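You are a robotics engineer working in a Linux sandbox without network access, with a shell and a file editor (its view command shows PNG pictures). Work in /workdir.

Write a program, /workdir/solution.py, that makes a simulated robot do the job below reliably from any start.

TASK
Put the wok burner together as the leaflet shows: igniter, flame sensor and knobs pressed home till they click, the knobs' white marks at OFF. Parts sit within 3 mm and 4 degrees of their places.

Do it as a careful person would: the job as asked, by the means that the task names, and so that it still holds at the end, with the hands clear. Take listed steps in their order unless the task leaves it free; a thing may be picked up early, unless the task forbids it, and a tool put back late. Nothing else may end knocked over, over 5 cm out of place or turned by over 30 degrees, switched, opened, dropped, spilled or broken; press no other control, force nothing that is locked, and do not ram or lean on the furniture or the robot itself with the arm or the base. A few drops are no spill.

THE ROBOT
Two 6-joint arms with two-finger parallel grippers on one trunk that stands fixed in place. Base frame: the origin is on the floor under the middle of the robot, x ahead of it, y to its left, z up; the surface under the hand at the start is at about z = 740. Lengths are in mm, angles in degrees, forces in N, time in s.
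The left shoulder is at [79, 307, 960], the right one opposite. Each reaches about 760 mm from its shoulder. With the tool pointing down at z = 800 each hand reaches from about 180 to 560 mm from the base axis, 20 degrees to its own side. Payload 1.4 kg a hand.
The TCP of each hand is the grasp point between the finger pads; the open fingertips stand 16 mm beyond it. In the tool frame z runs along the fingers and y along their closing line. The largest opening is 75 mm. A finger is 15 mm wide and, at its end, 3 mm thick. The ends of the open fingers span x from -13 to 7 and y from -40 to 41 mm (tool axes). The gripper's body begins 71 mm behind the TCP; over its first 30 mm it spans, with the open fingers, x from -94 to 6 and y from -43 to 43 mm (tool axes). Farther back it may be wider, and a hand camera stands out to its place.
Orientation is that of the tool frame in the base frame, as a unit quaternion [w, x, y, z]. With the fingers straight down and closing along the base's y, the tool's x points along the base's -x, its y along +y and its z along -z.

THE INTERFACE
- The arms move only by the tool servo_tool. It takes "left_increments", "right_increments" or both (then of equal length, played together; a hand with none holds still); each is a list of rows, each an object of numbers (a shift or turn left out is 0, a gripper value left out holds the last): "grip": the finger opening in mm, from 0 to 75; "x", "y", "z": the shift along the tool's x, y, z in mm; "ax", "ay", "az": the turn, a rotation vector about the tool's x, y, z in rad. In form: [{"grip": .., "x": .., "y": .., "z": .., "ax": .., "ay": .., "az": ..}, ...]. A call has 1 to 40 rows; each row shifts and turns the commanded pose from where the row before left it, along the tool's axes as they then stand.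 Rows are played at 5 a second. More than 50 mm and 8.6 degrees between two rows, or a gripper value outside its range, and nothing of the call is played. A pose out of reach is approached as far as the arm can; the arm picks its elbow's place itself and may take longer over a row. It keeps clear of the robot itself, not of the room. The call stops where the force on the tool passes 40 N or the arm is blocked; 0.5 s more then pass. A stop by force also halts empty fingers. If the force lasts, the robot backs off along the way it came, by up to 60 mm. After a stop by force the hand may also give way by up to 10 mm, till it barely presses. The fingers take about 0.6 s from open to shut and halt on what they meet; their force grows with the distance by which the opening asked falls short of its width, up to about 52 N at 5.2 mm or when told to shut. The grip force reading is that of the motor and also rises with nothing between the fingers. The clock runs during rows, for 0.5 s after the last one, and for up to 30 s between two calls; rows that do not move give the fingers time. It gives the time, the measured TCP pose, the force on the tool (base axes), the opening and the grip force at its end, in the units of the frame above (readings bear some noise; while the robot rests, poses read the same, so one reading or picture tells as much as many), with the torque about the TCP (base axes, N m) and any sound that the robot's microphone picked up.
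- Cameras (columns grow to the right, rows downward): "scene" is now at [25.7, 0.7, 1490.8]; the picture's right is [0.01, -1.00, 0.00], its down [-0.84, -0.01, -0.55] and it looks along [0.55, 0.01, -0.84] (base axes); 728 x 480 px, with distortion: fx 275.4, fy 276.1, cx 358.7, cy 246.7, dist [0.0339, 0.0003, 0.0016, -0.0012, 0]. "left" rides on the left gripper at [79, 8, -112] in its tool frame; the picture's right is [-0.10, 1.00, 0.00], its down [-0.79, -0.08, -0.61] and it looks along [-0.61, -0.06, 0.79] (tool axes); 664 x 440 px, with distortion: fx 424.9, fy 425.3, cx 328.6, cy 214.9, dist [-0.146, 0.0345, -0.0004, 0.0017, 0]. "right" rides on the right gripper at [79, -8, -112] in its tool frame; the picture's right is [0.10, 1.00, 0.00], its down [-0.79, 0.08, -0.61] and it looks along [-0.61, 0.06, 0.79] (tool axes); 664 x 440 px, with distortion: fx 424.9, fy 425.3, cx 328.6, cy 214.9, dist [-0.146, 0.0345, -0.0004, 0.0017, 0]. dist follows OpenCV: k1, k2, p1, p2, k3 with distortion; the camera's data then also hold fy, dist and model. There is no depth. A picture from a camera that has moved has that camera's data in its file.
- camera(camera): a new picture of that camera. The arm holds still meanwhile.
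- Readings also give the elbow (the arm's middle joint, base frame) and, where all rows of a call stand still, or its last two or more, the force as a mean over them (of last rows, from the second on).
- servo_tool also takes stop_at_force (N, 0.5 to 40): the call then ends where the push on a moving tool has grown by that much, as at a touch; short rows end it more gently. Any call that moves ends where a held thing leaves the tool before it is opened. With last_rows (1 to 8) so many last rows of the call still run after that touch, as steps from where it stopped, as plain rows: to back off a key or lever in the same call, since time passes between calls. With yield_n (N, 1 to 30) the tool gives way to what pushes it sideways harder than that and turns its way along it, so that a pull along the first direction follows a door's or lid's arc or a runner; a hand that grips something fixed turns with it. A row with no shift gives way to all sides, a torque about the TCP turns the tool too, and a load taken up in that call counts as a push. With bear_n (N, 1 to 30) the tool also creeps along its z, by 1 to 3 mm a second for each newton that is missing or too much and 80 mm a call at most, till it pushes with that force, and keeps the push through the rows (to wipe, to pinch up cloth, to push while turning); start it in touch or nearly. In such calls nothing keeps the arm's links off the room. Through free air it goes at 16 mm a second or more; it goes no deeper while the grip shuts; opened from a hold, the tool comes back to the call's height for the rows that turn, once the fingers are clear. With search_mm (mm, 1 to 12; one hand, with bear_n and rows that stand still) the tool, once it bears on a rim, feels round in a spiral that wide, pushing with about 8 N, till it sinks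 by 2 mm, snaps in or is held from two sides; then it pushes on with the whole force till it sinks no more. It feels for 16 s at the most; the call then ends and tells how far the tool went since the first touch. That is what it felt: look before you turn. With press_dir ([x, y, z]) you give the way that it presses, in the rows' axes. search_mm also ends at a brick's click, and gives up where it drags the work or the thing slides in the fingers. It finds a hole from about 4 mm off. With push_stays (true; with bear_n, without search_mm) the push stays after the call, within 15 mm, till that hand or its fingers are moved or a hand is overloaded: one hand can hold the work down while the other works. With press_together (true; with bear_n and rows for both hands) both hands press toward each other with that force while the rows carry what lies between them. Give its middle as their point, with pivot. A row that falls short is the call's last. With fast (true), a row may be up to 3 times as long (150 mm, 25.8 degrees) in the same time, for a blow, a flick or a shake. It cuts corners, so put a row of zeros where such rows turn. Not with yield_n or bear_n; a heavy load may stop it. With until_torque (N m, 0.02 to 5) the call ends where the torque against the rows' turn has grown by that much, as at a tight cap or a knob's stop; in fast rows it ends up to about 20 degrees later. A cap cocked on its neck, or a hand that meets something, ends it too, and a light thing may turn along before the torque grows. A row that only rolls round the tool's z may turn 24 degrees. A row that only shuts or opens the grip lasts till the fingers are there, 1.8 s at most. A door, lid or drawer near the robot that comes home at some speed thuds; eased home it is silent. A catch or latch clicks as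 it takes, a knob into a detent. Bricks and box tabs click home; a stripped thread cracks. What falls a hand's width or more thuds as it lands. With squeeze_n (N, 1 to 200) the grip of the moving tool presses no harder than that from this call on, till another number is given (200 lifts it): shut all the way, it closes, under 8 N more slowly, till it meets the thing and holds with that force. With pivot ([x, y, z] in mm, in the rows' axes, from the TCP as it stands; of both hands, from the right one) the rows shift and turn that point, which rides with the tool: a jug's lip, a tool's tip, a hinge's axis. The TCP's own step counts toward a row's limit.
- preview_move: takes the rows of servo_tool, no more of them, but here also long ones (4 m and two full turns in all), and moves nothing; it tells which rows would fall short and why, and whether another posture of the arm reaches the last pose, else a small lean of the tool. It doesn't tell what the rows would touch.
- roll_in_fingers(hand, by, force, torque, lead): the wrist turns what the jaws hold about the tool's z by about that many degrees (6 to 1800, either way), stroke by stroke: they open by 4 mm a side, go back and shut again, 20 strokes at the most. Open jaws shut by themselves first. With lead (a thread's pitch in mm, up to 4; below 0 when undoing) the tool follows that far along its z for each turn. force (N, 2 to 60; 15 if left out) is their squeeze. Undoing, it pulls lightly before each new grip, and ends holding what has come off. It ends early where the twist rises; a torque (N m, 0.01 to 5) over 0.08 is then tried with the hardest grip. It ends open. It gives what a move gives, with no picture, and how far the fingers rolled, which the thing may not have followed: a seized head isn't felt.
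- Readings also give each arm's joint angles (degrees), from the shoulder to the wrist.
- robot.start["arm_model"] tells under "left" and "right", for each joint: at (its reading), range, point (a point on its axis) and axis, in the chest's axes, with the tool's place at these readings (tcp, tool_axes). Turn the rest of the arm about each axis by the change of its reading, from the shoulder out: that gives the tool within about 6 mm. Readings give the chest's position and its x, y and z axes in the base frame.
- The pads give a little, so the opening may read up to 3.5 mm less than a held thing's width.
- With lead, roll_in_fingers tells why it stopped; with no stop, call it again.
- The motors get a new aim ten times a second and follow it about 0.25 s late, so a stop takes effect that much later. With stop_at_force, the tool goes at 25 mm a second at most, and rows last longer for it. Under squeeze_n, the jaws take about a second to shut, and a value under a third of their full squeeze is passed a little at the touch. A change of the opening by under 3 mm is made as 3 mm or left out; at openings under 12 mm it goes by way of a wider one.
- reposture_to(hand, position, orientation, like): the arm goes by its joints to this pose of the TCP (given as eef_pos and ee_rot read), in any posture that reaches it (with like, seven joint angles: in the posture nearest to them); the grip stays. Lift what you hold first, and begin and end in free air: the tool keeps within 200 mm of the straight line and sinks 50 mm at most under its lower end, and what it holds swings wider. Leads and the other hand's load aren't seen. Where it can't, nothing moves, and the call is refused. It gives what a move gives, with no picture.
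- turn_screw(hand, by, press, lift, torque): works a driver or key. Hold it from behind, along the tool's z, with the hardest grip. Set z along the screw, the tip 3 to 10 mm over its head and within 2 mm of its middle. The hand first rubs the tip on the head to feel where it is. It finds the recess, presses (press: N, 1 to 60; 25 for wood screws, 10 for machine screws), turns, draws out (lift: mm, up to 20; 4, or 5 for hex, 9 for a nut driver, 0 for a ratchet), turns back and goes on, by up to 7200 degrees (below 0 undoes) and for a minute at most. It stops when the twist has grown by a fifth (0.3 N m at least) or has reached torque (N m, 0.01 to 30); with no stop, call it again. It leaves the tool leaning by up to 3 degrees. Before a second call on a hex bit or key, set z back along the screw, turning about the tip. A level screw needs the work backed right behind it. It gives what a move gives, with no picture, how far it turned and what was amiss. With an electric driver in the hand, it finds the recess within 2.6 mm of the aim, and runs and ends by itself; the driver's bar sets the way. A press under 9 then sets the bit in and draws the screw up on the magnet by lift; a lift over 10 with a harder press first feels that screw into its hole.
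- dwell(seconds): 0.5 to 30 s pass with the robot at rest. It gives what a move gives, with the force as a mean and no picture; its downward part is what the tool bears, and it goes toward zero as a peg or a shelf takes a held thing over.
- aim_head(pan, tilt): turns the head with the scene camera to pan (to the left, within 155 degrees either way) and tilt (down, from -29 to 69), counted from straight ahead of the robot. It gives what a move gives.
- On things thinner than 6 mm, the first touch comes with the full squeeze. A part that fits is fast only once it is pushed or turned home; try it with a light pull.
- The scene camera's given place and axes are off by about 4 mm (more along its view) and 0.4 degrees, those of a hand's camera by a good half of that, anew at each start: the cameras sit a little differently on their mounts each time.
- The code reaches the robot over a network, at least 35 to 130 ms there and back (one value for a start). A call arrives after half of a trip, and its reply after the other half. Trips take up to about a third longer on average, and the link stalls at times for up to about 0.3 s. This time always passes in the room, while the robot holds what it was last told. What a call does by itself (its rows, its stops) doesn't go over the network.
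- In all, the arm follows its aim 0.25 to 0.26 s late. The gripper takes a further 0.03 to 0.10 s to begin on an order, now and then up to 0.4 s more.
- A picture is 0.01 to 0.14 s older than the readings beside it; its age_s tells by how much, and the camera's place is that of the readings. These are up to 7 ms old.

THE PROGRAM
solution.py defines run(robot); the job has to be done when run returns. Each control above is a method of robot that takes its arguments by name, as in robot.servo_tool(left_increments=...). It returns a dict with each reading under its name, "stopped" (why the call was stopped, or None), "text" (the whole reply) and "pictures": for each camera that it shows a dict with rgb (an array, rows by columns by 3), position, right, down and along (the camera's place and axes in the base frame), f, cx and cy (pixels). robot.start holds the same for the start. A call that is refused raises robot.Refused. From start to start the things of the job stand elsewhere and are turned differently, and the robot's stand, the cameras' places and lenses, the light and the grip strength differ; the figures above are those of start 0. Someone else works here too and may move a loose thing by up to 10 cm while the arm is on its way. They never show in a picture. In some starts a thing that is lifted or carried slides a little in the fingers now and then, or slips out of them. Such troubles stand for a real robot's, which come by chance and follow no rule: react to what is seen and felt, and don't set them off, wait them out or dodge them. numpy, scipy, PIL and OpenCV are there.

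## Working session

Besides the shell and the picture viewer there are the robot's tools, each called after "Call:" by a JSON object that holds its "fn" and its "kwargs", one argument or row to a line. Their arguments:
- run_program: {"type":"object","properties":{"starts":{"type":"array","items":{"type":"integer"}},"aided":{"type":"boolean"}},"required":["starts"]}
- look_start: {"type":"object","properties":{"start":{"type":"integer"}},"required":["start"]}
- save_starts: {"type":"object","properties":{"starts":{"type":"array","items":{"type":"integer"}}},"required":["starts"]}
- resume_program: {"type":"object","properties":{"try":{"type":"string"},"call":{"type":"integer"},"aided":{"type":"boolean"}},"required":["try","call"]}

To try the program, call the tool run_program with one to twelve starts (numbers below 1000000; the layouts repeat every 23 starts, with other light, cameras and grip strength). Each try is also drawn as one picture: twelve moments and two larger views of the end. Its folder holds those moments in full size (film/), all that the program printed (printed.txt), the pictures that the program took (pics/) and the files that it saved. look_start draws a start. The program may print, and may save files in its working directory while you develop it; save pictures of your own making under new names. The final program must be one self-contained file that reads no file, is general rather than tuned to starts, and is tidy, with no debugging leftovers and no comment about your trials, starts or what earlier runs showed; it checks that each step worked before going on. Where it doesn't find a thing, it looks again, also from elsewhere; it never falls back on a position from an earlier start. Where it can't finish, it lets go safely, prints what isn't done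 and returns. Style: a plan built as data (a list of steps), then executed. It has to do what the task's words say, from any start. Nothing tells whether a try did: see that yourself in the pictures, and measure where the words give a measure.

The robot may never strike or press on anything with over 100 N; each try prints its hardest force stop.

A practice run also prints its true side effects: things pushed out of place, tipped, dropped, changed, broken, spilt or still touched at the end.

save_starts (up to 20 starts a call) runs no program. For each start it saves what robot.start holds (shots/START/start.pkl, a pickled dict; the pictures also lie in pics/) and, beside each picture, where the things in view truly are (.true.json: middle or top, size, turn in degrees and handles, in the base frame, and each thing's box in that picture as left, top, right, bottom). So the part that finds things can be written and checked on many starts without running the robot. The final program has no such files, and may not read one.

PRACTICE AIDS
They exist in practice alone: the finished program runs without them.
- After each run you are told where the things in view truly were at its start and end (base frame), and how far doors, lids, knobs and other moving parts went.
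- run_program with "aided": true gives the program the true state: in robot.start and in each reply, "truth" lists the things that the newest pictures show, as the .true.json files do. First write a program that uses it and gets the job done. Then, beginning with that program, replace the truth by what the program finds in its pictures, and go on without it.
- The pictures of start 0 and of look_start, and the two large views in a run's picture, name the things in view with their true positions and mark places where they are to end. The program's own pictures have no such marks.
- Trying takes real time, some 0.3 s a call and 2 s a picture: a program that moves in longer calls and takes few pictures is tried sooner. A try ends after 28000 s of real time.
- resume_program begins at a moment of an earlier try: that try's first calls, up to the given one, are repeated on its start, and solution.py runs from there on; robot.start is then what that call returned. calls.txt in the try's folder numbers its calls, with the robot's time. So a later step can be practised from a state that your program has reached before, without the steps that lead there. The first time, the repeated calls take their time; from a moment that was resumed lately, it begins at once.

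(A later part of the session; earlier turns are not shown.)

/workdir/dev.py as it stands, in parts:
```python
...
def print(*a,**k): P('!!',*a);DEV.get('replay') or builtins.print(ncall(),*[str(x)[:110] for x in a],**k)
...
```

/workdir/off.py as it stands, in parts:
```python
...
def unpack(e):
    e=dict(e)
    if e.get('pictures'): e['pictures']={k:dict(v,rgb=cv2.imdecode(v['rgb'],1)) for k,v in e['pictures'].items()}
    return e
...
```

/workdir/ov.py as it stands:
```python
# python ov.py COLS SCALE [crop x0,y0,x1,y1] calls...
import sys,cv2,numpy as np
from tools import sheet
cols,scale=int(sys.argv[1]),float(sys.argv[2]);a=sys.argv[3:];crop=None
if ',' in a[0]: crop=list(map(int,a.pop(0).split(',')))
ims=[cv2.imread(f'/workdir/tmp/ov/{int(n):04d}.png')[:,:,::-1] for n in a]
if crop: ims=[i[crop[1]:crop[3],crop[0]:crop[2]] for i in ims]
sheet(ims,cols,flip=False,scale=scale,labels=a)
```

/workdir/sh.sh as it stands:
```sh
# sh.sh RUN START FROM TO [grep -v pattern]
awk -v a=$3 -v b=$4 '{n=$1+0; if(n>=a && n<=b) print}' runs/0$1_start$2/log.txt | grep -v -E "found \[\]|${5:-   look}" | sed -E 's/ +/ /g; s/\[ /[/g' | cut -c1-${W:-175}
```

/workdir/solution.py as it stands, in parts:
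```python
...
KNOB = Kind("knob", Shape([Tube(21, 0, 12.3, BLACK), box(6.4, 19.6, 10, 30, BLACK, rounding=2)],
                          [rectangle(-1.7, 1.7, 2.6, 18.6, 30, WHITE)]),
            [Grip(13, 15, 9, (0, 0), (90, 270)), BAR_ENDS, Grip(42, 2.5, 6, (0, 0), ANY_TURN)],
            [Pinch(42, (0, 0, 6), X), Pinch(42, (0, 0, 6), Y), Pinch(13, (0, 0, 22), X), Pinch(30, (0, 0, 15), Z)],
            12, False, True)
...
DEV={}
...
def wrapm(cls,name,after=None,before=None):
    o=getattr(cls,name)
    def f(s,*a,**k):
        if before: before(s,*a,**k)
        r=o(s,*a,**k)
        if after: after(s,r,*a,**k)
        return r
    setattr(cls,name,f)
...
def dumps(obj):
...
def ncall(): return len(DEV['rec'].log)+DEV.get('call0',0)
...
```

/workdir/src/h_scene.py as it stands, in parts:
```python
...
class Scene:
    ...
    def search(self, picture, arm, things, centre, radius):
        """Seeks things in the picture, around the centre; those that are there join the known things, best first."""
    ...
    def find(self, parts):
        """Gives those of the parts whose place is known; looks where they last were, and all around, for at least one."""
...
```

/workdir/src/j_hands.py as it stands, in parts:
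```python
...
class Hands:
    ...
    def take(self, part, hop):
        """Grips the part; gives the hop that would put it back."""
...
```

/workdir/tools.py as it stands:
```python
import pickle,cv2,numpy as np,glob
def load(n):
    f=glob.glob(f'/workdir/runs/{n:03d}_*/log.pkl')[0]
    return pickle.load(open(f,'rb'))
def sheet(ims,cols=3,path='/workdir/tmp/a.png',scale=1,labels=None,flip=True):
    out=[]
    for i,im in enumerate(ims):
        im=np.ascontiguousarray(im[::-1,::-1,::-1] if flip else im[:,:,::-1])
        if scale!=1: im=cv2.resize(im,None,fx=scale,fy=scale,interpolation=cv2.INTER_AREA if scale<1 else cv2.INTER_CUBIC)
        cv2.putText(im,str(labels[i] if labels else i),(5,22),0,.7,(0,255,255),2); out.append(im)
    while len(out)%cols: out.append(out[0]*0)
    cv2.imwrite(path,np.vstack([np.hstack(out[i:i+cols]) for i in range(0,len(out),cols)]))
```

View /workdir/tmp/a.png

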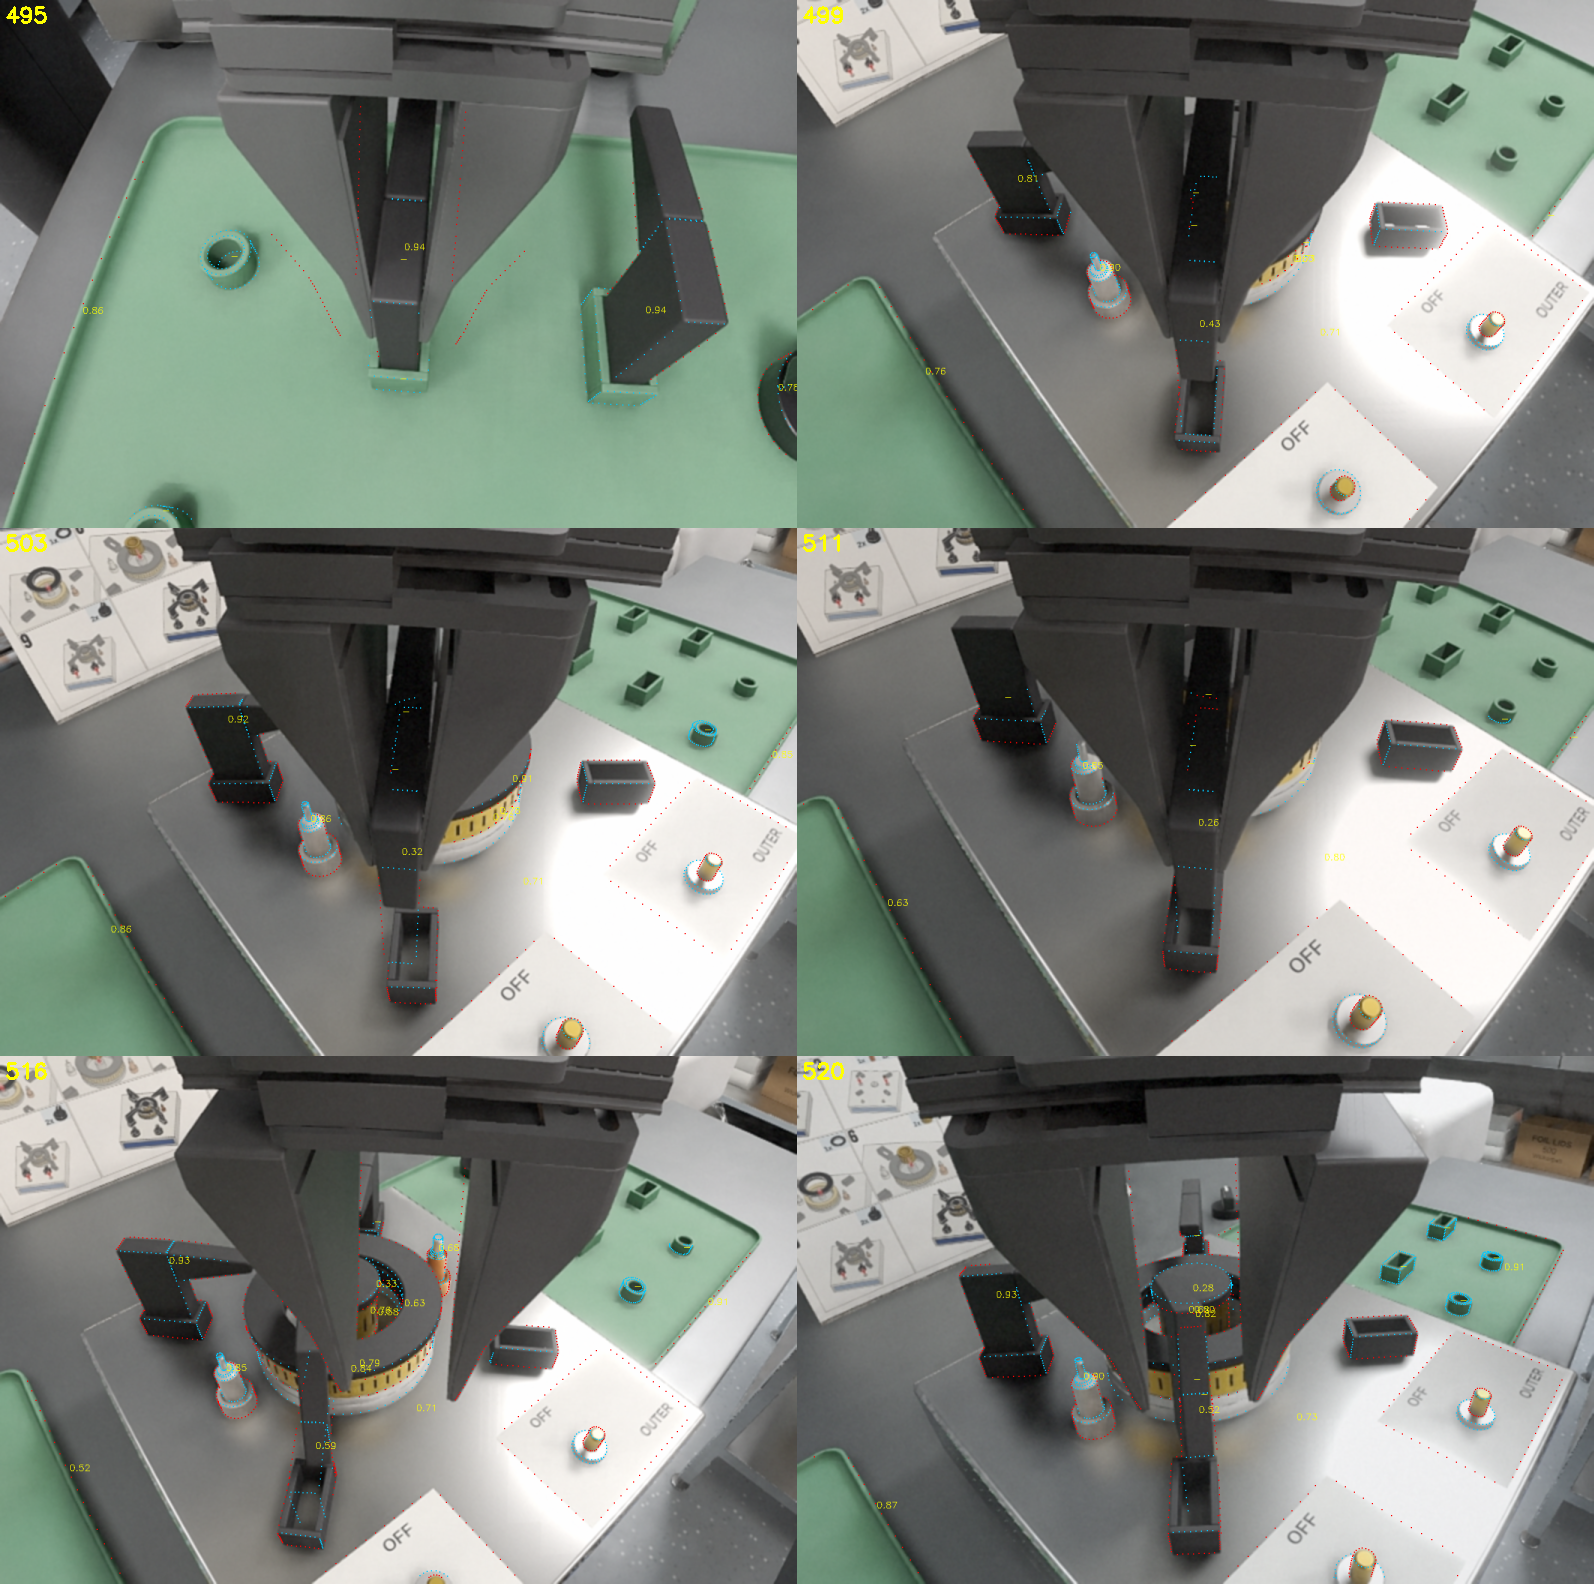

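```bash
cd /workdir && cat runs/027_start72/printed.txt | tail; python ev.py 27 72 | cut -c1-250; grep -n -E "TAKE|!!|released|put ->" runs/027_start72/log.txt | cut -d: -f2- | cut -c1-150 | sed -n 20,70p
```

```text
662 Trying to fit the pan support: it is not where it was.
1038 Trying to fit the pan support: no hand can take it.
1430 Trying to fit the pan support: no hand can take it.
1445 Trying to fit the pan support: no hand can take it.
1483 Trying to fit the pan support: no hand can take it.
1498 Trying to fit the pan support: no hand can take it.
1545 Not done: fit the pan support, fit the knob, fit the knob
027_start72 1546
   short [724, 758, 760, 796, 846, 848, 852, 854, 860, 862, 947, 953, 955, 959, 961, 1339, 1341, 1362, 1368, 1370, 1377, 1389, 1391, 1413, 1415, 1419, 1421]
303  494   put -> None [ 0.1  0.3 -1.3] tilt 0.8 yaw 44.8
308  499   released [-0.2  0.3 -1.6] tilt 1.4 yaw 44.7 TRUE [468   5 854] y-138 t0
308  499 TAKE panrt [ 448. -390.  744.] right w 12 lean 35 last [-74. 104.  70.] cost 9
335  555   put -> None [ 0.6 -0.8  4.5] tilt 0.9 yaw 0.3
340  561   released [-0.7  0.4  1.6] tilt 0.6 yaw 0.4 TRUE [527  62 843] y45 t0
340  561 TAKE panrt [ 523. -392.  744.] right w 12 lean 15 stop [108.  30.  70.] cost 17
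364  603   put -> None [-0.3 -0.3  0.8] tilt 0.1 yaw 0.2
369  609   released [-0.9 -0.8  0.9] tilt 1.3 yaw 0.0 TRUE [451 -94 843] y-30 t0
369  609 TAKE panrt [ 462. -103.  811.] left w 12 lean 35 last [ 74. 104.  70.] cost 7
394  655   put -> None [-0.1 -0.3 -0. ] tilt 0.8 yaw 0.2
399  661   released [-2.2  3.9  1.2] tilt 3.5 yaw -0.0 TRUE [527 -55 843] y-44 t0
399  661 TAKE panrt [539. -64. 811.] left w 12 lean 35 last [ 74. 104.  70.] cost 7
431  699   put -> None [-0.9  0.2  0.8] tilt 1.4 yaw 0.2
436  705   released [-1.9  3.9  1.1] tilt 3.2 yaw -0.1 TRUE [527 -55 843] y-45 t0
436  705 TAKE panrt [539. -64. 811.] left w 12 lean 35 last [ 74. 104.  70.] cost 8
467  744   put -> None [-0.7  0.1  3.7] tilt 1.1 yaw -0.1
472  749   released [-1.5  3.9  0.9] tilt 3.3 yaw -0.3 TRUE [527 -55 843] y-45 t0
472  749 TAKE panrt [540. -65. 811.] left w 12 lean 35 last [ 74. 104.  70.] cost 7
502  786   put -> None [-1.2  0.   3.4] tilt 0.6 yaw 0.1
507  792   released [-1.2  0.9  0.8] tilt 0.8 yaw -0.1 TRUE [527 -55 843] y-45 t0
507  792 TAKE panrt [ 450. -269.  744.] right w 12 lean 10 stop [108.  30.  70.] cost 16
531  841   put -> None [-0.3  0.2  1.1] tilt 0.3 yaw -0.2
536  847   released [0.8 0.3 1.6] tilt 0.4 yaw 0.1 TRUE [ 489 -116  843] y150 t0
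536  847 TAKE panrt [ 463. -103.  812.] left w 12 lean 35 last [-74. -44.  70.] cost 8
570  903   put -> None [0.  0.3 0.4] tilt 0.9 yaw -0.1
575  909   released [ 1.  -0.4  0.4] tilt 1.2 yaw -0.1 TRUE [410  61 843] y136 t0
575  909 TAKE panrt [ 525. -271.  744.] right w 12 lean 5 last [ 74. -44.  70.] cost 7
600  956   put -> None [1.4 0.3 3.1] tilt 0.9 yaw 0.4
605  961   released [ 4.2 -0.4  1.9] tilt 2.0 yaw -0.4 TRUE [411 -56 843] y-135 t0
605  961 TAKE panrt [386. -72. 813.] right w 12 lean 25 last [ 74. -44.  70.] cost 6
649 1024   put -> None [-0.2 -2.8  4. ] tilt 0.7 yaw -0.0
654 1029   released [ 4.3 -3.5  3.9] tilt 3.5 yaw -0.2 TRUE [416 -50 842] y-135 t23
654 1029 TAKE panrt [384. -70. 815.] right w 12 lean 15 last [ 74. -44.  70.] cost 5
662 1038   released [ 4.3 -3.6  3.8] tilt 3.5 yaw -0.2 TRUE [416 -50 842] y-135 t23
662 1038 !! Trying to fit the pan support: it is not where it was.
1038 2958 !! Trying to fit the pan support: no hand can take it.
1430 4976 !! Trying to fit the pan support: no hand can take it.
1445 5037 !! Trying to fit the pan support: no hand can take it.
1483 5211 !! Trying to fit the pan support: no hand can take it.
1498 5277 !! Trying to fit the pan support: no hand can take it.
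1545 5387 !! Not done: fit the pan support, fit the knob, fit the knob
```

```bash
cd /workdir && W=220 bash sh.sh 27 72 385 400 "steer" ; echo; W=220 bash sh.sh 27 72 590 662 "steer"; python rp.py 27 72 390 663 > tmp/o.txt; ls tmp/ov | tr '\n' ' '
```

```text
387 643 look l f0.77 tray0.81 base0.92 flaor0.82 panrt0.66 panrt0.87 panrt0.71 knoob0.90 knoob0.82 outng0.73
387 643 load [14. -0.2 62.2] open 11.8 off [2.3 2.7 24.8] tilt 5.6 yaw -0.3
389 645 sink [-1 -1 0]
390 647 sink l lag [1.5 -4.8 3.2] F [-7.3 6.3 -1.6] off [4.8 2.5 16.3] tilt 5.8 yaw -0.3 TRUE [530 -57 858] y-45 t6
391 650 sink l lag [-12.2 -17.5 2.4] F [3.8 1.6 2.3] off [5.2 -4. 15.8] tilt 5.4 yaw -0.6 TRUE [528 -59 857] y-45 t6
392 653 sink l lag [-10.7 2.7 -4.5] F [0.3 -0.5 0.7] off [-1. -2.9 9.7] tilt 4.6 yaw -0.5 TRUE [524 -55 852] y-45 t5
393 655 sink l lag [-0.9 -7.9 6.4] F [-2.7 2.1 -1.9] off [-0.1 -3.8 0.5] tilt 0.3 yaw 0.0 TRUE [527 -55 843] y-44 t1
394 655 look l f0.77 tray0.89 base0.26 flaor0.82 panrt0.61 panrt0.89 panrt0.86 knoob0.80 outng0.82
394 655 load [14.4 -0.2 62.1] open 11.8 off [-0.1 -0.3 -0. ] tilt 0.8 yaw 0.2
394 655 put -> None [-0.1 -0.3 -0. ] tilt 0.8 yaw 0.2
399 661 look l f0.85 tray0.94 base0.87 flaor0.85 panrt0.79 panrt0.87 panrt0.80 knoob0.95 knoob0.86 outng0.84
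399 661 released [-2.2 3.9 1.2] tilt 3.5 yaw -0.0 TRUE [527 -55 843] y-44 t0
399 661 TAKE panrt [539. -64. 811.] left w 12 lean 35 last [74. 104. 70.] cost 7

592 942 look r f0.85 tray0.92 tray0.29 base0.88 flaor0.61 panrt0.95 panrt0.87 panrt0.96 outwn0.76 outng0.87 burdy0.86
592 942 load [19.4 0.7 58. ] open 11.8 off [-1.8 -1.9 66.3] tilt 4.7 yaw -0.5
594 945 look r f0.85 tray0.92 base0.86 flaor0.82 panrt0.95 panrt0.81 panrt0.88 outwn0.76 outng0.95 burdy0.88
594 945 load [19.3 0.5 58. ] open 11.8 off [-2.3 -3.1 27.7] tilt 5.5 yaw -0.5
595 946 sink [1 1 0]
596 948 sink r lag [-0.3 1.3 -0.4] F [1.7 1.3 1.2] off [-5. -2.1 17.1] tilt 6.1 yaw -0.0 TRUE [413 -54 861] y-136 t6
597 950 sink r lag [11.2 -6.8 1.9] F [-1.1 1.5 0.4] off [-3.5 2.7 15.7] tilt 5.5 yaw -0.3 TRUE [415 -56 860] y-136 t5
598 953 sink r lag [-11.2 -11.6 -0.8] F [1. 0.7 -2. ] off [3.3 -0.1 14.8] tilt 5.1 yaw 0.1 TRUE [411 -59 859] y-136 t5
599 956 sink r lag [-0.2 -3.6 0.4] F [1.4 1.5 -1.3] off [1.5 2. 3.1] tilt 0.8 yaw 0.3 TRUE [411 -56 845] y-136 t1
600 956 look r f0.85 tray0.83 base0.84 flaor0.80 panrt0.83 panrt0.40 outwn0.79 burdy0.76
600 956 load [19.8 0.1 57.8] open 11.8 off [1.4 0.3 3.1] tilt 0.9 yaw 0.4
600 956 put -> None [1.4 0.3 3.1] tilt 0.9 yaw 0.4
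605 961 look r f0.57 tray0.92 tray0.67 base0.89 flaor0.69 panrt0.92 panrt0.80 panrt0.95 outwn0.71 innap0.54 outng0.81 burdy0.89
605 961 released [4.2 -0.4 1.9] tilt 2.0 yaw -0.4 TRUE [411 -56 843] y-135 t0
605 961 TAKE panrt [386. -72. 813.] right w 12 lean 25 last [74. -44. 70.] cost 6
608 966 look r f0.70 tray0.96 tray0.83 base0.89 flaor0.79 panrt0.93 panrt0.94 panrt0.62 panrt0.91 outwn0.87 innap0.07 outng0.68 burdy0.87
610 970 look r f0.69 tray0.94 base0.86 flaor0.81 panrt0.89 panrt0.84 panrt0.49 panrt0.88 outwn0.83 innap0.27 outng0.53 burdy0.85
616 976 look r f0.69 tray0.88 base0.86 flaor0.80 panrt0.86 panrt0.26 panrt0.92 outwn0.83 outng0.89 burdy0.92
616 976 held: opening 11.8 vs plan [0.5 -0.5 0.3] tilt 0.2 yaw -0.0
619 980 look r f0.69 tray0.94 base0.86 flaor0.74 panrt0.85 panrt0.96 panrt0.86 panrt0.97 outwn0.80 outng0.83 burdy0.87
619 980 load [8.7 1.8 71.9] open 11.8 off [-4.7 -4. 48.3] tilt 14.9 yaw -0.8
622 984 look r f0.69 tray0.88 tray0.37 base0.87 flaor0.74 panrt0.90 panrt0.83 panrt0.91 outwn0.77 outng0.90 burdy0.79
622 984 load [8.8 2. 71.8] open 11.8 off [2.7 -2.5 26.6] tilt 5.9 yaw 0.1
627 988 sink [-1 1 0]
628 990 sink r lag [0.6 0.6 2.8] F [-2.3 -1.5 -2.6] off [3.7 -2.8 13.8] tilt 5.7 yaw 0.0 TRUE [411 -57 863] y-135 t23
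629 992 sink r lag [1.9 1.3 4.6] F [-0.7 -1.6 -2.9] off [4.5 18.4 12.5] tilt 4.0 yaw -0.4 TRUE [423 -71 861] y-136 t23
630 995 sink r lag [-1.1 4.4 5.8] F [6.4 3.5 -1.2] off [-24.3 11.4 11.9] tilt 2.5 yaw -0.3 TRUE [436 -48 862] y-136 t18
631 997 sink r lag [-2.7 -2.8 -1.1] F [6.6 4.5 0.6] off [-14.3 8.4 4.6] tilt 2.9 yaw 0.1 TRUE [425 -53 856] y-137 t17
632 1000 sink r lag [-1.6 2.4 -1.7] F [4.4 3.4 0.1] off [0.2 4.6 4.3] tilt 0.5 yaw 0.1 TRUE [413 -59 854] y-136 t19
633 1000 look r f0.69 tray0.31 base0.87 flaor0.78 panrt0.83 panrt0.47 panrt0.89
633 1000 load [9.1 1.7 71.5] open 11.8 off [1.1 4.4 3.8] tilt 0.9 yaw 0.2
636 1004 look r f0.69 tray0.87 tray0.31 base0.90 flaor0.67 panrt0.95 panrt0.91 panrt0.96 knoob0.82 outwn0.71 outng0.93 burdy0.82
636 1004 load [8.9 0.8 71.4] open 11.8 off [6. 3.5 65. ] tilt 6.2 yaw -0.5
638 1007 look r f0.69 tray0.14 base0.91 flaor0.72 panrt0.84 panrt0.88 panrt0.93 outwn0.64 outng0.90 burdy0.65
638 1007 load [8.8 0.6 71.5] open 11.8 off [3.6 3.1 27.2] tilt 6.3 yaw -0.2
643 1012 sink [-1 -1 0]
644 1014 sink r lag [-0.8 -0.3 2.6] F [-1.9 -1. -2.5] off [2.4 2.2 15.3] tilt 5.4 yaw -0.2 TRUE [411 -55 864] y-137 t23
645 1016 sink r lag [-1.7 2.1 4.3] F [1.3 0.3 -1.9] off [3.9 -16.8 12.7] tilt 4.0 yaw 0.1 TRUE [398 -45 861] y-136 t23
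646 1018 sink r lag [1.6 0.6 4.8] F [5.4 3.9 -1.4] off [-24.8 -6.4 14. ] tilt 3.2 yaw 0.3 TRUE [422 -33 864] y-136 t18
647 1021 sink r lag [-2.6 -1.6 1. ] F [2. 1.7 0.7] off [-14.4 -6.6 4.3] tilt 2.8 yaw -0.1 TRUE [416 -43 855] y-136 t17
648 1024 sink r lag [0.8 0.3 0.3] F [-0.8 0.8 -3.4] off [-1.4 -2.4 4.6] tilt 0.6 yaw 0.0 TRUE [410 -54 855] y-136 t19
649 1024 look r f0.69 tray0.85 tray0.14 base0.88 flaor0.75 panrt0.83 panrt0.72 panrt0.85 outwn0.75 outng0.88 burdy0.81
649 1024 load [9.4 1.3 71.3] open 11.6 off [-0.2 -2.8 4. ] tilt 0.7 yaw -0.0
649 1024 put -> None [-0.2 -2.8 4. ] tilt 0.7 yaw -0.0
654 1029 look r f0.53 tray0.91 tray0.52 base0.90 flaor0.47 panrt0.92 panrt0.79 panrt0.95 outwn0.73 innap0.49 outng0.72 burdy0.80
654 1029 released [4.3 -3.5 3.9] tilt 3.5 yaw -0.2 TRUE [416 -50 842] y-135 t23
654 1029 TAKE panrt [384. -70. 815.] right w 12 lean 15 last [74. -44. 70.] cost 5
657 1033 look r f0.41 tray0.93 tray0.70 base0.89 flaor0.53 panrt0.88 panrt0.95 panrt0.37 panrt0.93 outwn0.80 innap0.47 outng0.78 burdy0.82
662 1038 look r f0.64 tray0.93 tray0.85 base0.88 flaor0.50 panrt0.96 panrt0.95 panrt0.96 outwn0.71 innap0.44 outng0.74 burdy0.76 innwn0.52
662 1038 released [4.3 -3.6 3.8] tilt 3.5 yaw -0.2 TRUE [416 -50 842] y-135 t23
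662 1038 !! Trying to fit the pan support: it is not where it was.
0394.png 0399.png 0402.png 0406.png 0409.png 0412.png 0416.png 0431.png 0436.png 0439.png 0441.png 0446.png 0449.png 0452.png 0467.png 0472.png 0475.png 0478.png 0483.png 0486.png 0490.png 0502.png 0507.png 0511.png 0514.png 0517.png 0521.png 0525.png 0531.png 0536.png 0540.png 0543.png 0555.png 0558.png 0562.png 0570.png 0575.png 0579.png 0583.png 0589.png 0592.png 0594.png 0600.png 0605.png 0608.png 0610.png 0616.png 0619.png 0622.png 0633.png 0636.png 0638.png 0649.png 0654.png 0657.png 0662.png 
```

```bash
cd /workdir && python ov.py 2 0.6 399 605 616 619 622 654
```

```text
(no output)
```

View /workdir/tmp/a.png

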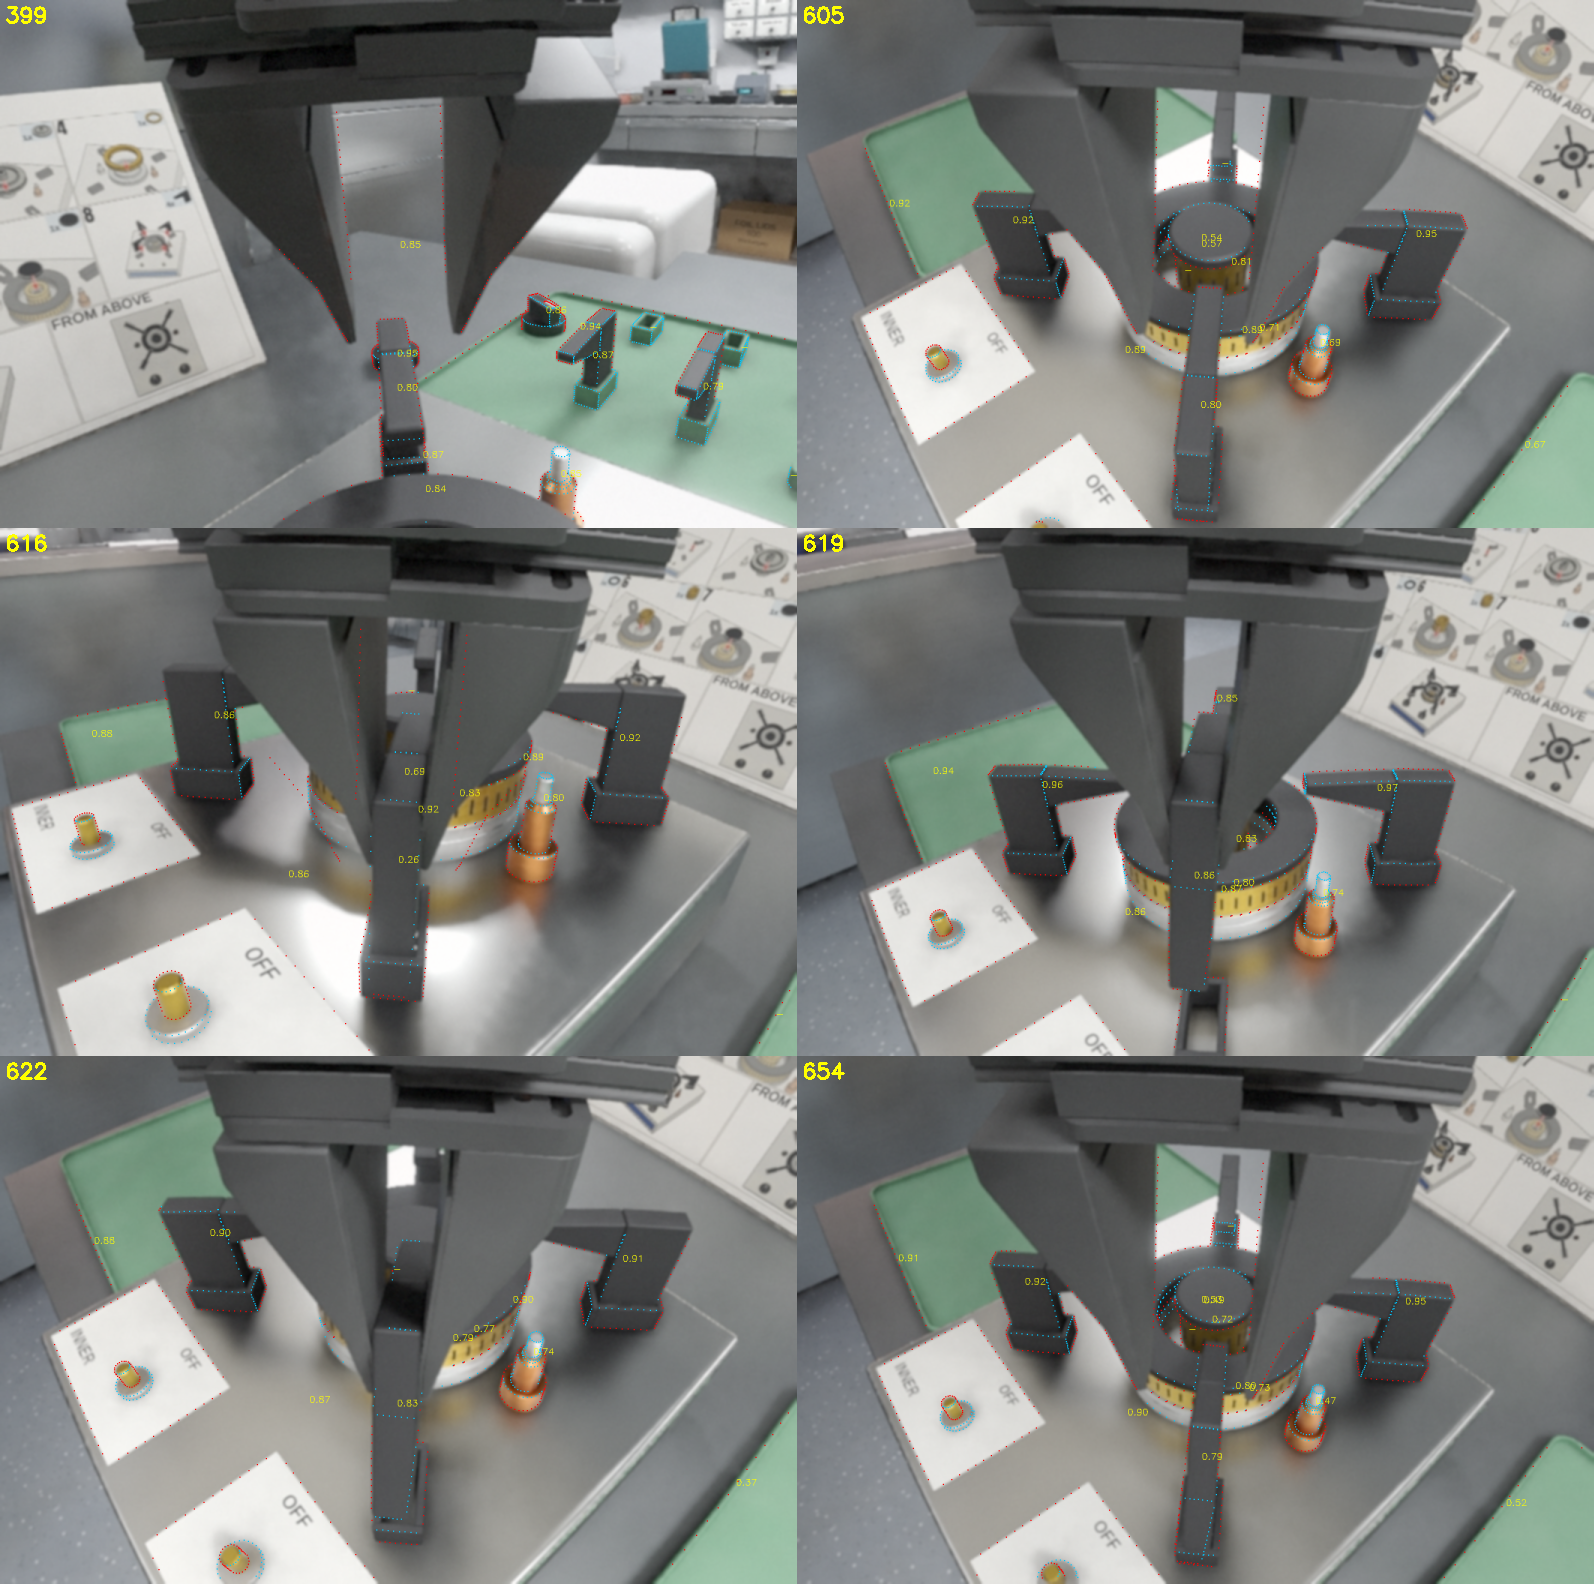

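```bash
cd /workdir && cat off.py && cat > slides.py <<'E'
# python slides.py RUN...: load estimates that jumped, with the first sink line after (est vs truth)
import re,sys,glob,numpy as np
for run in sys.argv[1:]:
  for f in sorted(glob.glob(f'runs/0{run}_start*/log.txt')):
    L=open(f).read().split('\n');prev=None;n=0
    for i,l in enumerate(L):
        if 'TAKE' in l: take=l;prev=None
        m=re.search(r'load \[(.*?)\] open (\S+) off \[(.*?)\] tilt (\S+)',l)
        if m:
            n+=1
            v=np.array(m[1].split(),float);o=np.array(m[3].split(),float)
            want=(57 if 'panrt' in take or 'knoob' in take or 'igner' in take or 'flaor' in take else 52)
            entry={'igner':12,'flaor':12,'burdy':7,'outwn':7,'outng':7,'innwn':20,'innap':7,'panrt':16,'knoob':12}[take.split()[3]]
            if 'stop' in take and re.search(r'\[ *-?(108|0)\. ',take[take.index('stop'):]): entry=0
            jump=(prev is not None and np.linalg.norm(v-prev)>2.5) or (prev is None and (o[2]<entry+45-7.5 or float(m[4])>8))
            prev=v
            if jump:
                s=next((x for x in L[i:i+14] if 'TRUE' in x),'')
                print(f.split('/')[1][-2:],l.split()[0],' '.join(take.split()[3:4]+take.split()[-12:-2][:0]),'w',re.search(r'w (\d+) lean (\S+)',take).groups(),'off',o,'t',m[4],'| then',re.sub(' +',' ',s[s.find('off'):]))
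E
python slides.py 25 27
```

```text
# offline helpers
import pickle,glob,time,sys,os
for f in sorted(glob.glob('/workdir/src/[a-y]_*.py')): exec(compile(open(f).read(),f,'exec'))
from tools import sheet
np.set_printoptions(suppress=True,linewidth=200,precision=2)
def rec(run,start=None):
    f=glob.glob(f'/workdir/runs/{run:03d}_start{"*" if start is None else start}*/rec.pkl')[0]
    return pickle.load(open(f,'rb'))
def unpack(e):
    e=dict(e)
    if e.get('pictures'): e['pictures']={k:dict(v,rgb=cv2.imdecode(v['rgb'],1)) for k,v in e['pictures'].items()}
    return e
class Replay:
    def __init__(s,run,start=None): s.start,s.log=rec(run,start)[:2];s.i=0;s.truth={}
    def __getattr__(s,name):
        def f(**kw):
            n,k,e=s.log[s.i];s.i+=1
            assert n==name,(n,name,s.i)
            for t in e.get('truth') or []: s.truth[(t['name'],tuple(t['centre']))]=t
            s.last=unpack(e);return s.last
        return f
def overlay(scene,arm,pic,scale=1.5):
    im=cv2.resize((255*(pic.rgb/255.)**.7).astype(np.uint8),None,fx=scale,fy=scale,interpolation=cv2.INTER_CUBIC);txt=[]
    for t in scene.things+([arm.fingers] if arm.fingers.shape and not arm.load else []):
        fr=t.relative_to(arm.camera)[0];c=pic.visible(t.shape,fr,[] if t is arm.fingers else scene.surroundings(arm,t))
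        if not len(c.place): continue
        P=pic.project(c.place)
        for p,o in zip(P,c.is_outline):
            u,v=((p+.5)*scale-.5).round().astype(int); im[v:v+2,u:u+2]=(255,0,0) if o else (0,200,255)
        txt.append((P.mean(0)*scale,'-' if t.score is None else '%.2f'%t.score))
    im=np.ascontiguousarray(im[::-1,::-1])
    for p,t in txt: cv2.putText(im,t,(int(im.shape[1]-p[0]),int(im.shape[0]-p[1])),0,.5,(255,255,0),1)
    return im
def stored(kind): return kind.stored or kind.shape

def state(n,path='/workdir/tmp/st/%04d.pkl'):
    import zlib,io
    G=globals()
    class U(pickle.Unpickler):
        def persistent_load(s,p):
            if p[0]=='robot': return None
            return G[p[0]] if len(p)==1 else G[p[0]][p[1]] if isinstance(p[1],int) else getattr(G[p[0]],p[1])
    o=U(io.BytesIO(zlib.decompress(open(path%n,'rb').read()))).load()
    if len(o)==2: return o[0]
    sc,arm,gr,e=o
    class One:
        def camera(s,camera): return unpack(e)
    sc.robot=One();return sc,arm,gr
46 184 outwn w ('14', '15') off [-7.6 -8.7 39.7] t 2.9 | then off [ 0.6 -0.1 1.3] tilt 0.3 yaw 75.0 TRUE [457 -46 836] y-103 t0
46 376 panrt w ('12', '15') off [-7.9  5.1 55.9] t 8.1 | then off [-3.8 -3.8 17.4] tilt 5.8 yaw -0.4 TRUE [402 14 860] y133 t5
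50 276 panrt w ('12', '30') off [ 3.5  1.7 42.4] t 12.3 | then off [-4.6 1. 14.5] tilt 5.5 yaw 0.3 TRUE [ 534 -312 793] y-91 t4
50 290 panrt w ('12', '30') off [-17.9   0.7  56.3] t 15.0 | then off [-4.6 1. 14.5] tilt 5.5 yaw 0.3 TRUE [ 534 -312 793] y-91 t4
50 307 panrt w ('12', '30') off [ 9.5 -6.5 63.7] t 14.9 | then off [ 2.8 1.8 16. ] tilt 5.6 yaw 0.0 TRUE [ 533 -314 793] y-90 t4
50 381 panrt w ('12', '35') off [-4.9  3.6 52. ] t 4.6 | then off [ 5.3 1.1 18.1] tilt 5.8 yaw -0.3 TRUE [494 78 857] y44 t9
51 306 panrt w ('12', '40') off [-12.5  -7.3  46.7] t 3.6 | then off [ 3.5 -2.3 17.1] tilt 5.8 yaw 0.0 TRUE [524 114 858] y43 t6
51 481 panrt w ('12', '15') off [ 8.1 -2.  62.3] t 8.3 | then off [ 3.7 3.2 20.7] tilt 6.2 yaw -0.3 TRUE [ 524 -191 791] y-88 t5
51 502 panrt w ('12', '15') off [-0.5 -5.  49. ] t 3.8 | then off [-4.3 1.4 17.2] tilt 5.6 yaw 0.1 TRUE [ 522 -189 795] y-88 t6
55 343 panrt w ('12', '40') off [-13.4   0.   42.9] t 3.6 | then off [ 5.2 -2.5 15.9] tilt 6.0 yaw 0.0 TRUE [531 108 858] y42 t7
60 319 panrt w ('12', '40') off [-10.2 -10.6  46.5] t 4.0 | then off [ 4.5 -2.3 17.1] tilt 5.8 yaw 0.4 TRUE [536 105 858] y43 t6
68 280 panrt w ('12', '40') off [-8.8 -0.6 40.4] t 4.0 | then off [ 6.6 2.4 16.8] tilt 6.3 yaw 0.1 TRUE [497 143 858] y45 t7
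70 87 igner w ('12', '20') off [ 4.9 -2.  44.5] t 1.9 | then off [-1. -0.6 2.3] tilt 0.4 yaw 105.0 TRUE [420 75 832] y-77 t1
70 289 panrt w ('12', '30') off [-5.4 -2.6 53.1] t 3.9 | then off [ 2.6 -2.1 16.7] tilt 5.4 yaw 0.0 TRUE [479 61 858] y43 t6
70 356 panrt w ('12', '25') off [ 5.1 -0.7 54.2] t 7.7 | then off [ 3.7 2.1 18.3] tilt 5.7 yaw 0.4 TRUE [478 -62 857] y-48 t9
70 499 panrt w ('12', '10') off [ 5.7  1.4 32.3] t 7.9 | then off [-4.8 0.4 8.8] tilt 5.4 yaw -0.1 TRUE [358 61 887] y131 t18
72 97 igner w ('12', '25') off [ 2.6  1.8 48.9] t 1.8 | then off [-0.6 0.6 11.2] tilt 0.4 yaw 105.0 TRUE [468 76 841] y-75 t1
72 201 outwn w ('14', '15') off [-5.  -1.9 44.2] t 2.5 | then off [1.1 0.9 0.2] tilt 0.4 yaw 60.1 TRUE [469 3 835] y-122 t1
72 323 panrt w ('12', '35') off [-10.   -1.6  45.5] t 4.6 | then off [ 6.3 3.5 21.2] tilt 6.5 yaw -0.1 TRUE [529 66 858] y46 t4
72 383 panrt w ('12', '35') off [-11.1   3.9  49. ] t 4.3 | then off [ 4.8 2.5 16.3] tilt 5.8 yaw -0.3 TRUE [530 -57 858] y-45 t6
72 412 panrt w ('12', '35') off [-5.4 -2.6 48.1] t 2.4 | then off [ 4.7 3.1 17.5] tilt 6.0 yaw 0.0 TRUE [529 -57 858] y-45 t7
72 449 panrt w ('12', '35') off [-5.8 -3.2 50.1] t 2.8 | then off [ 3.2 2.8 17.3] tilt 5.7 yaw -0.1 TRUE [528 -56 858] y-45 t7
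72 486 panrt w ('12', '35') off [-6.1 -2.6 50.7] t 2.5 | then off [ 4.5 3.4 17.7] tilt 5.9 yaw 0.1 TRUE [530 -57 858] y-45 t7
72 619 panrt w ('12', '25') off [-4.7 -4.  48.3] t 14.9 | then off [ 3.7 -2.8 13.8] tilt 5.7 yaw 0.0 TRUE [411 -57 863] y-135 t23
76 296 panrt w ('12', '40') off [-9.8 -5.5 48.3] t 3.5 | then off [ 5.4 -2.3 16.8] tilt 5.9 yaw 0.2 TRUE [524 109 858] y45 t6
79 315 panrt w ('12', '40') off [-9.1 -1.  52.5] t 3.9 | then off [ 3.8 -2.7 16.7] tilt 5.8 yaw -0.0 TRUE [526 117 858] y47 t7
81 173 outwn w ('14', '15') off [-3.8 -6.7 43.9] t 2.1 | then off [-0.3 -0. 1.8] tilt 0.1 yaw 75.1 TRUE [465 0 836] y-106 t1
81 296 panrt w ('12', '35') off [-14.3   4.1  26.8] t 6.0 | then off [ 4.7 0.5 16.9] tilt 5.6 yaw -0.4 TRUE [527 57 856] y43 t6
81 316 panrt w ('12', '35') off [-1.9  1.6 59.2] t 8.2 | then off [ 4.6 -1.6 17.2] tilt 5.9 yaw 0.1 TRUE [524 59 856] y44 t6
81 412 panrt w ('12', '30') off [11.8 -1.4 65.7] t 8.5 | then off [ 4.3 -2.3 17. ] tilt 5.6 yaw 0.4 TRUE [406 59 858] y135 t6
82 171 outwn w ('14', '10') off [-5.1 -0.2 44.4] t 1.8 | then off [0.9 0.4 1.8] tilt 0.2 yaw 60.1 TRUE [421 -1 836] y-122 t1
84 88 igner w ('12', '25') off [ 2.1 -0.3 47. ] t 1.6 | then off [-0.3 -0.1 3.2] tilt 0.3 yaw 104.9 TRUE [467 72 833] y-75 t1
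84 176 outwn w ('14', '15') off [-3.4 -5.8 41.5] t 2.4 | then off [-0.1 -0.2 1.2] tilt 0.2 yaw 59.9 TRUE [467 -1 835] y-119 t0
84 285 panrt w ('12', '35') off [-10.9  -0.6  53.2] t 4.2 | then off [ 5. 1.8 16.3] tilt 5.9 yaw -0.2 TRUE [530 59 856] y45 t6
```

```bash
cd /workdir && cat > ds.py <<'E'
# python ds.py RUN START UPTO: exact replay, keeps the states before each may_slide look and each look of release in tmp/ds
import sys,glob,os,pickle,io
import off
from off import Replay
run_,start,upto=map(int,sys.argv[1:4])
d=glob.glob(f'/workdir/runs/{run_:03d}_start{start}')[0]
exec(compile(open(d+'/solution.py').read(),'sol','exec'))
os.makedirs('tmp/ds',exist_ok=True);os.makedirs(f'tmp/junk{start}',exist_ok=True)
class Rp(Replay):
    t=0
    def __init__(s,*a):
        super().__init__(*a);s.full=s.log;s.log=[];s.Refused=KeyError
    def __getattr__(s,name):
        def f(**kw):
            if ncall()>=upto or len(s.log)>=len(s.full): sys.stdout.flush();os._exit(0)
            n,k,e=s.full[len(s.log)]
            assert n==name,(n,name,len(s.log))
            s.log.append((n,k,e));s.last=off.unpack(e);s.t=e.get('time_s',s.t);return s.last
        return f
r=Rp(run_,start);DEV['replay']=True;DEV['dir']=f'tmp/junk{start}'
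def before(s,arm,gripping=False,may_slide=False,**k):
    who=sys._getframe(2).f_code.co_name
    tag='slide' if may_slide else 'rel' if who=='release' else 'knob' if arm.load and arm.load.kind is KNOB else 'grip' if who=='take' else None
    if tag: open(f'tmp/ds/{tag}_{start}_{ncall()+1:04d}.pkl','wb').write(dumps((s,arm,gripping,r.full[len(r.log)][2])))
wrapm(Scene,'look',before=before)
run(r)
E
export OMP_NUM_THREADS=1 OPENBLAS_NUM_THREADS=1
(for a in "27 70 546" "27 75 9999" "27 76 9999" "27 77 9999" "27 79 9999" "25 50 9999" "25 51 9999" "25 55 9999"; do python ds.py $a > tmp/ds_$(echo $a | cut -d' ' -f2).txt 2>&1; done) &
(for a in "27 72 662" "27 80 9999" "27 81 9999" "27 82 9999" "27 84 9999" "25 46 9999" "25 60 9999" "25 68 9999"; do python ds.py $a > tmp/ds_$(echo $a | cut -d' ' -f2).txt 2>&1; done) &
wait; ls tmp/ds | wc -l; tail -qn1 tmp/ds_*.txt | cut -c1-100; du -sh tmp/ds
```

```text
Still running in the background as job /tmp/bash_jobs.1000/4c3823d446d9 (pid 9109).
```

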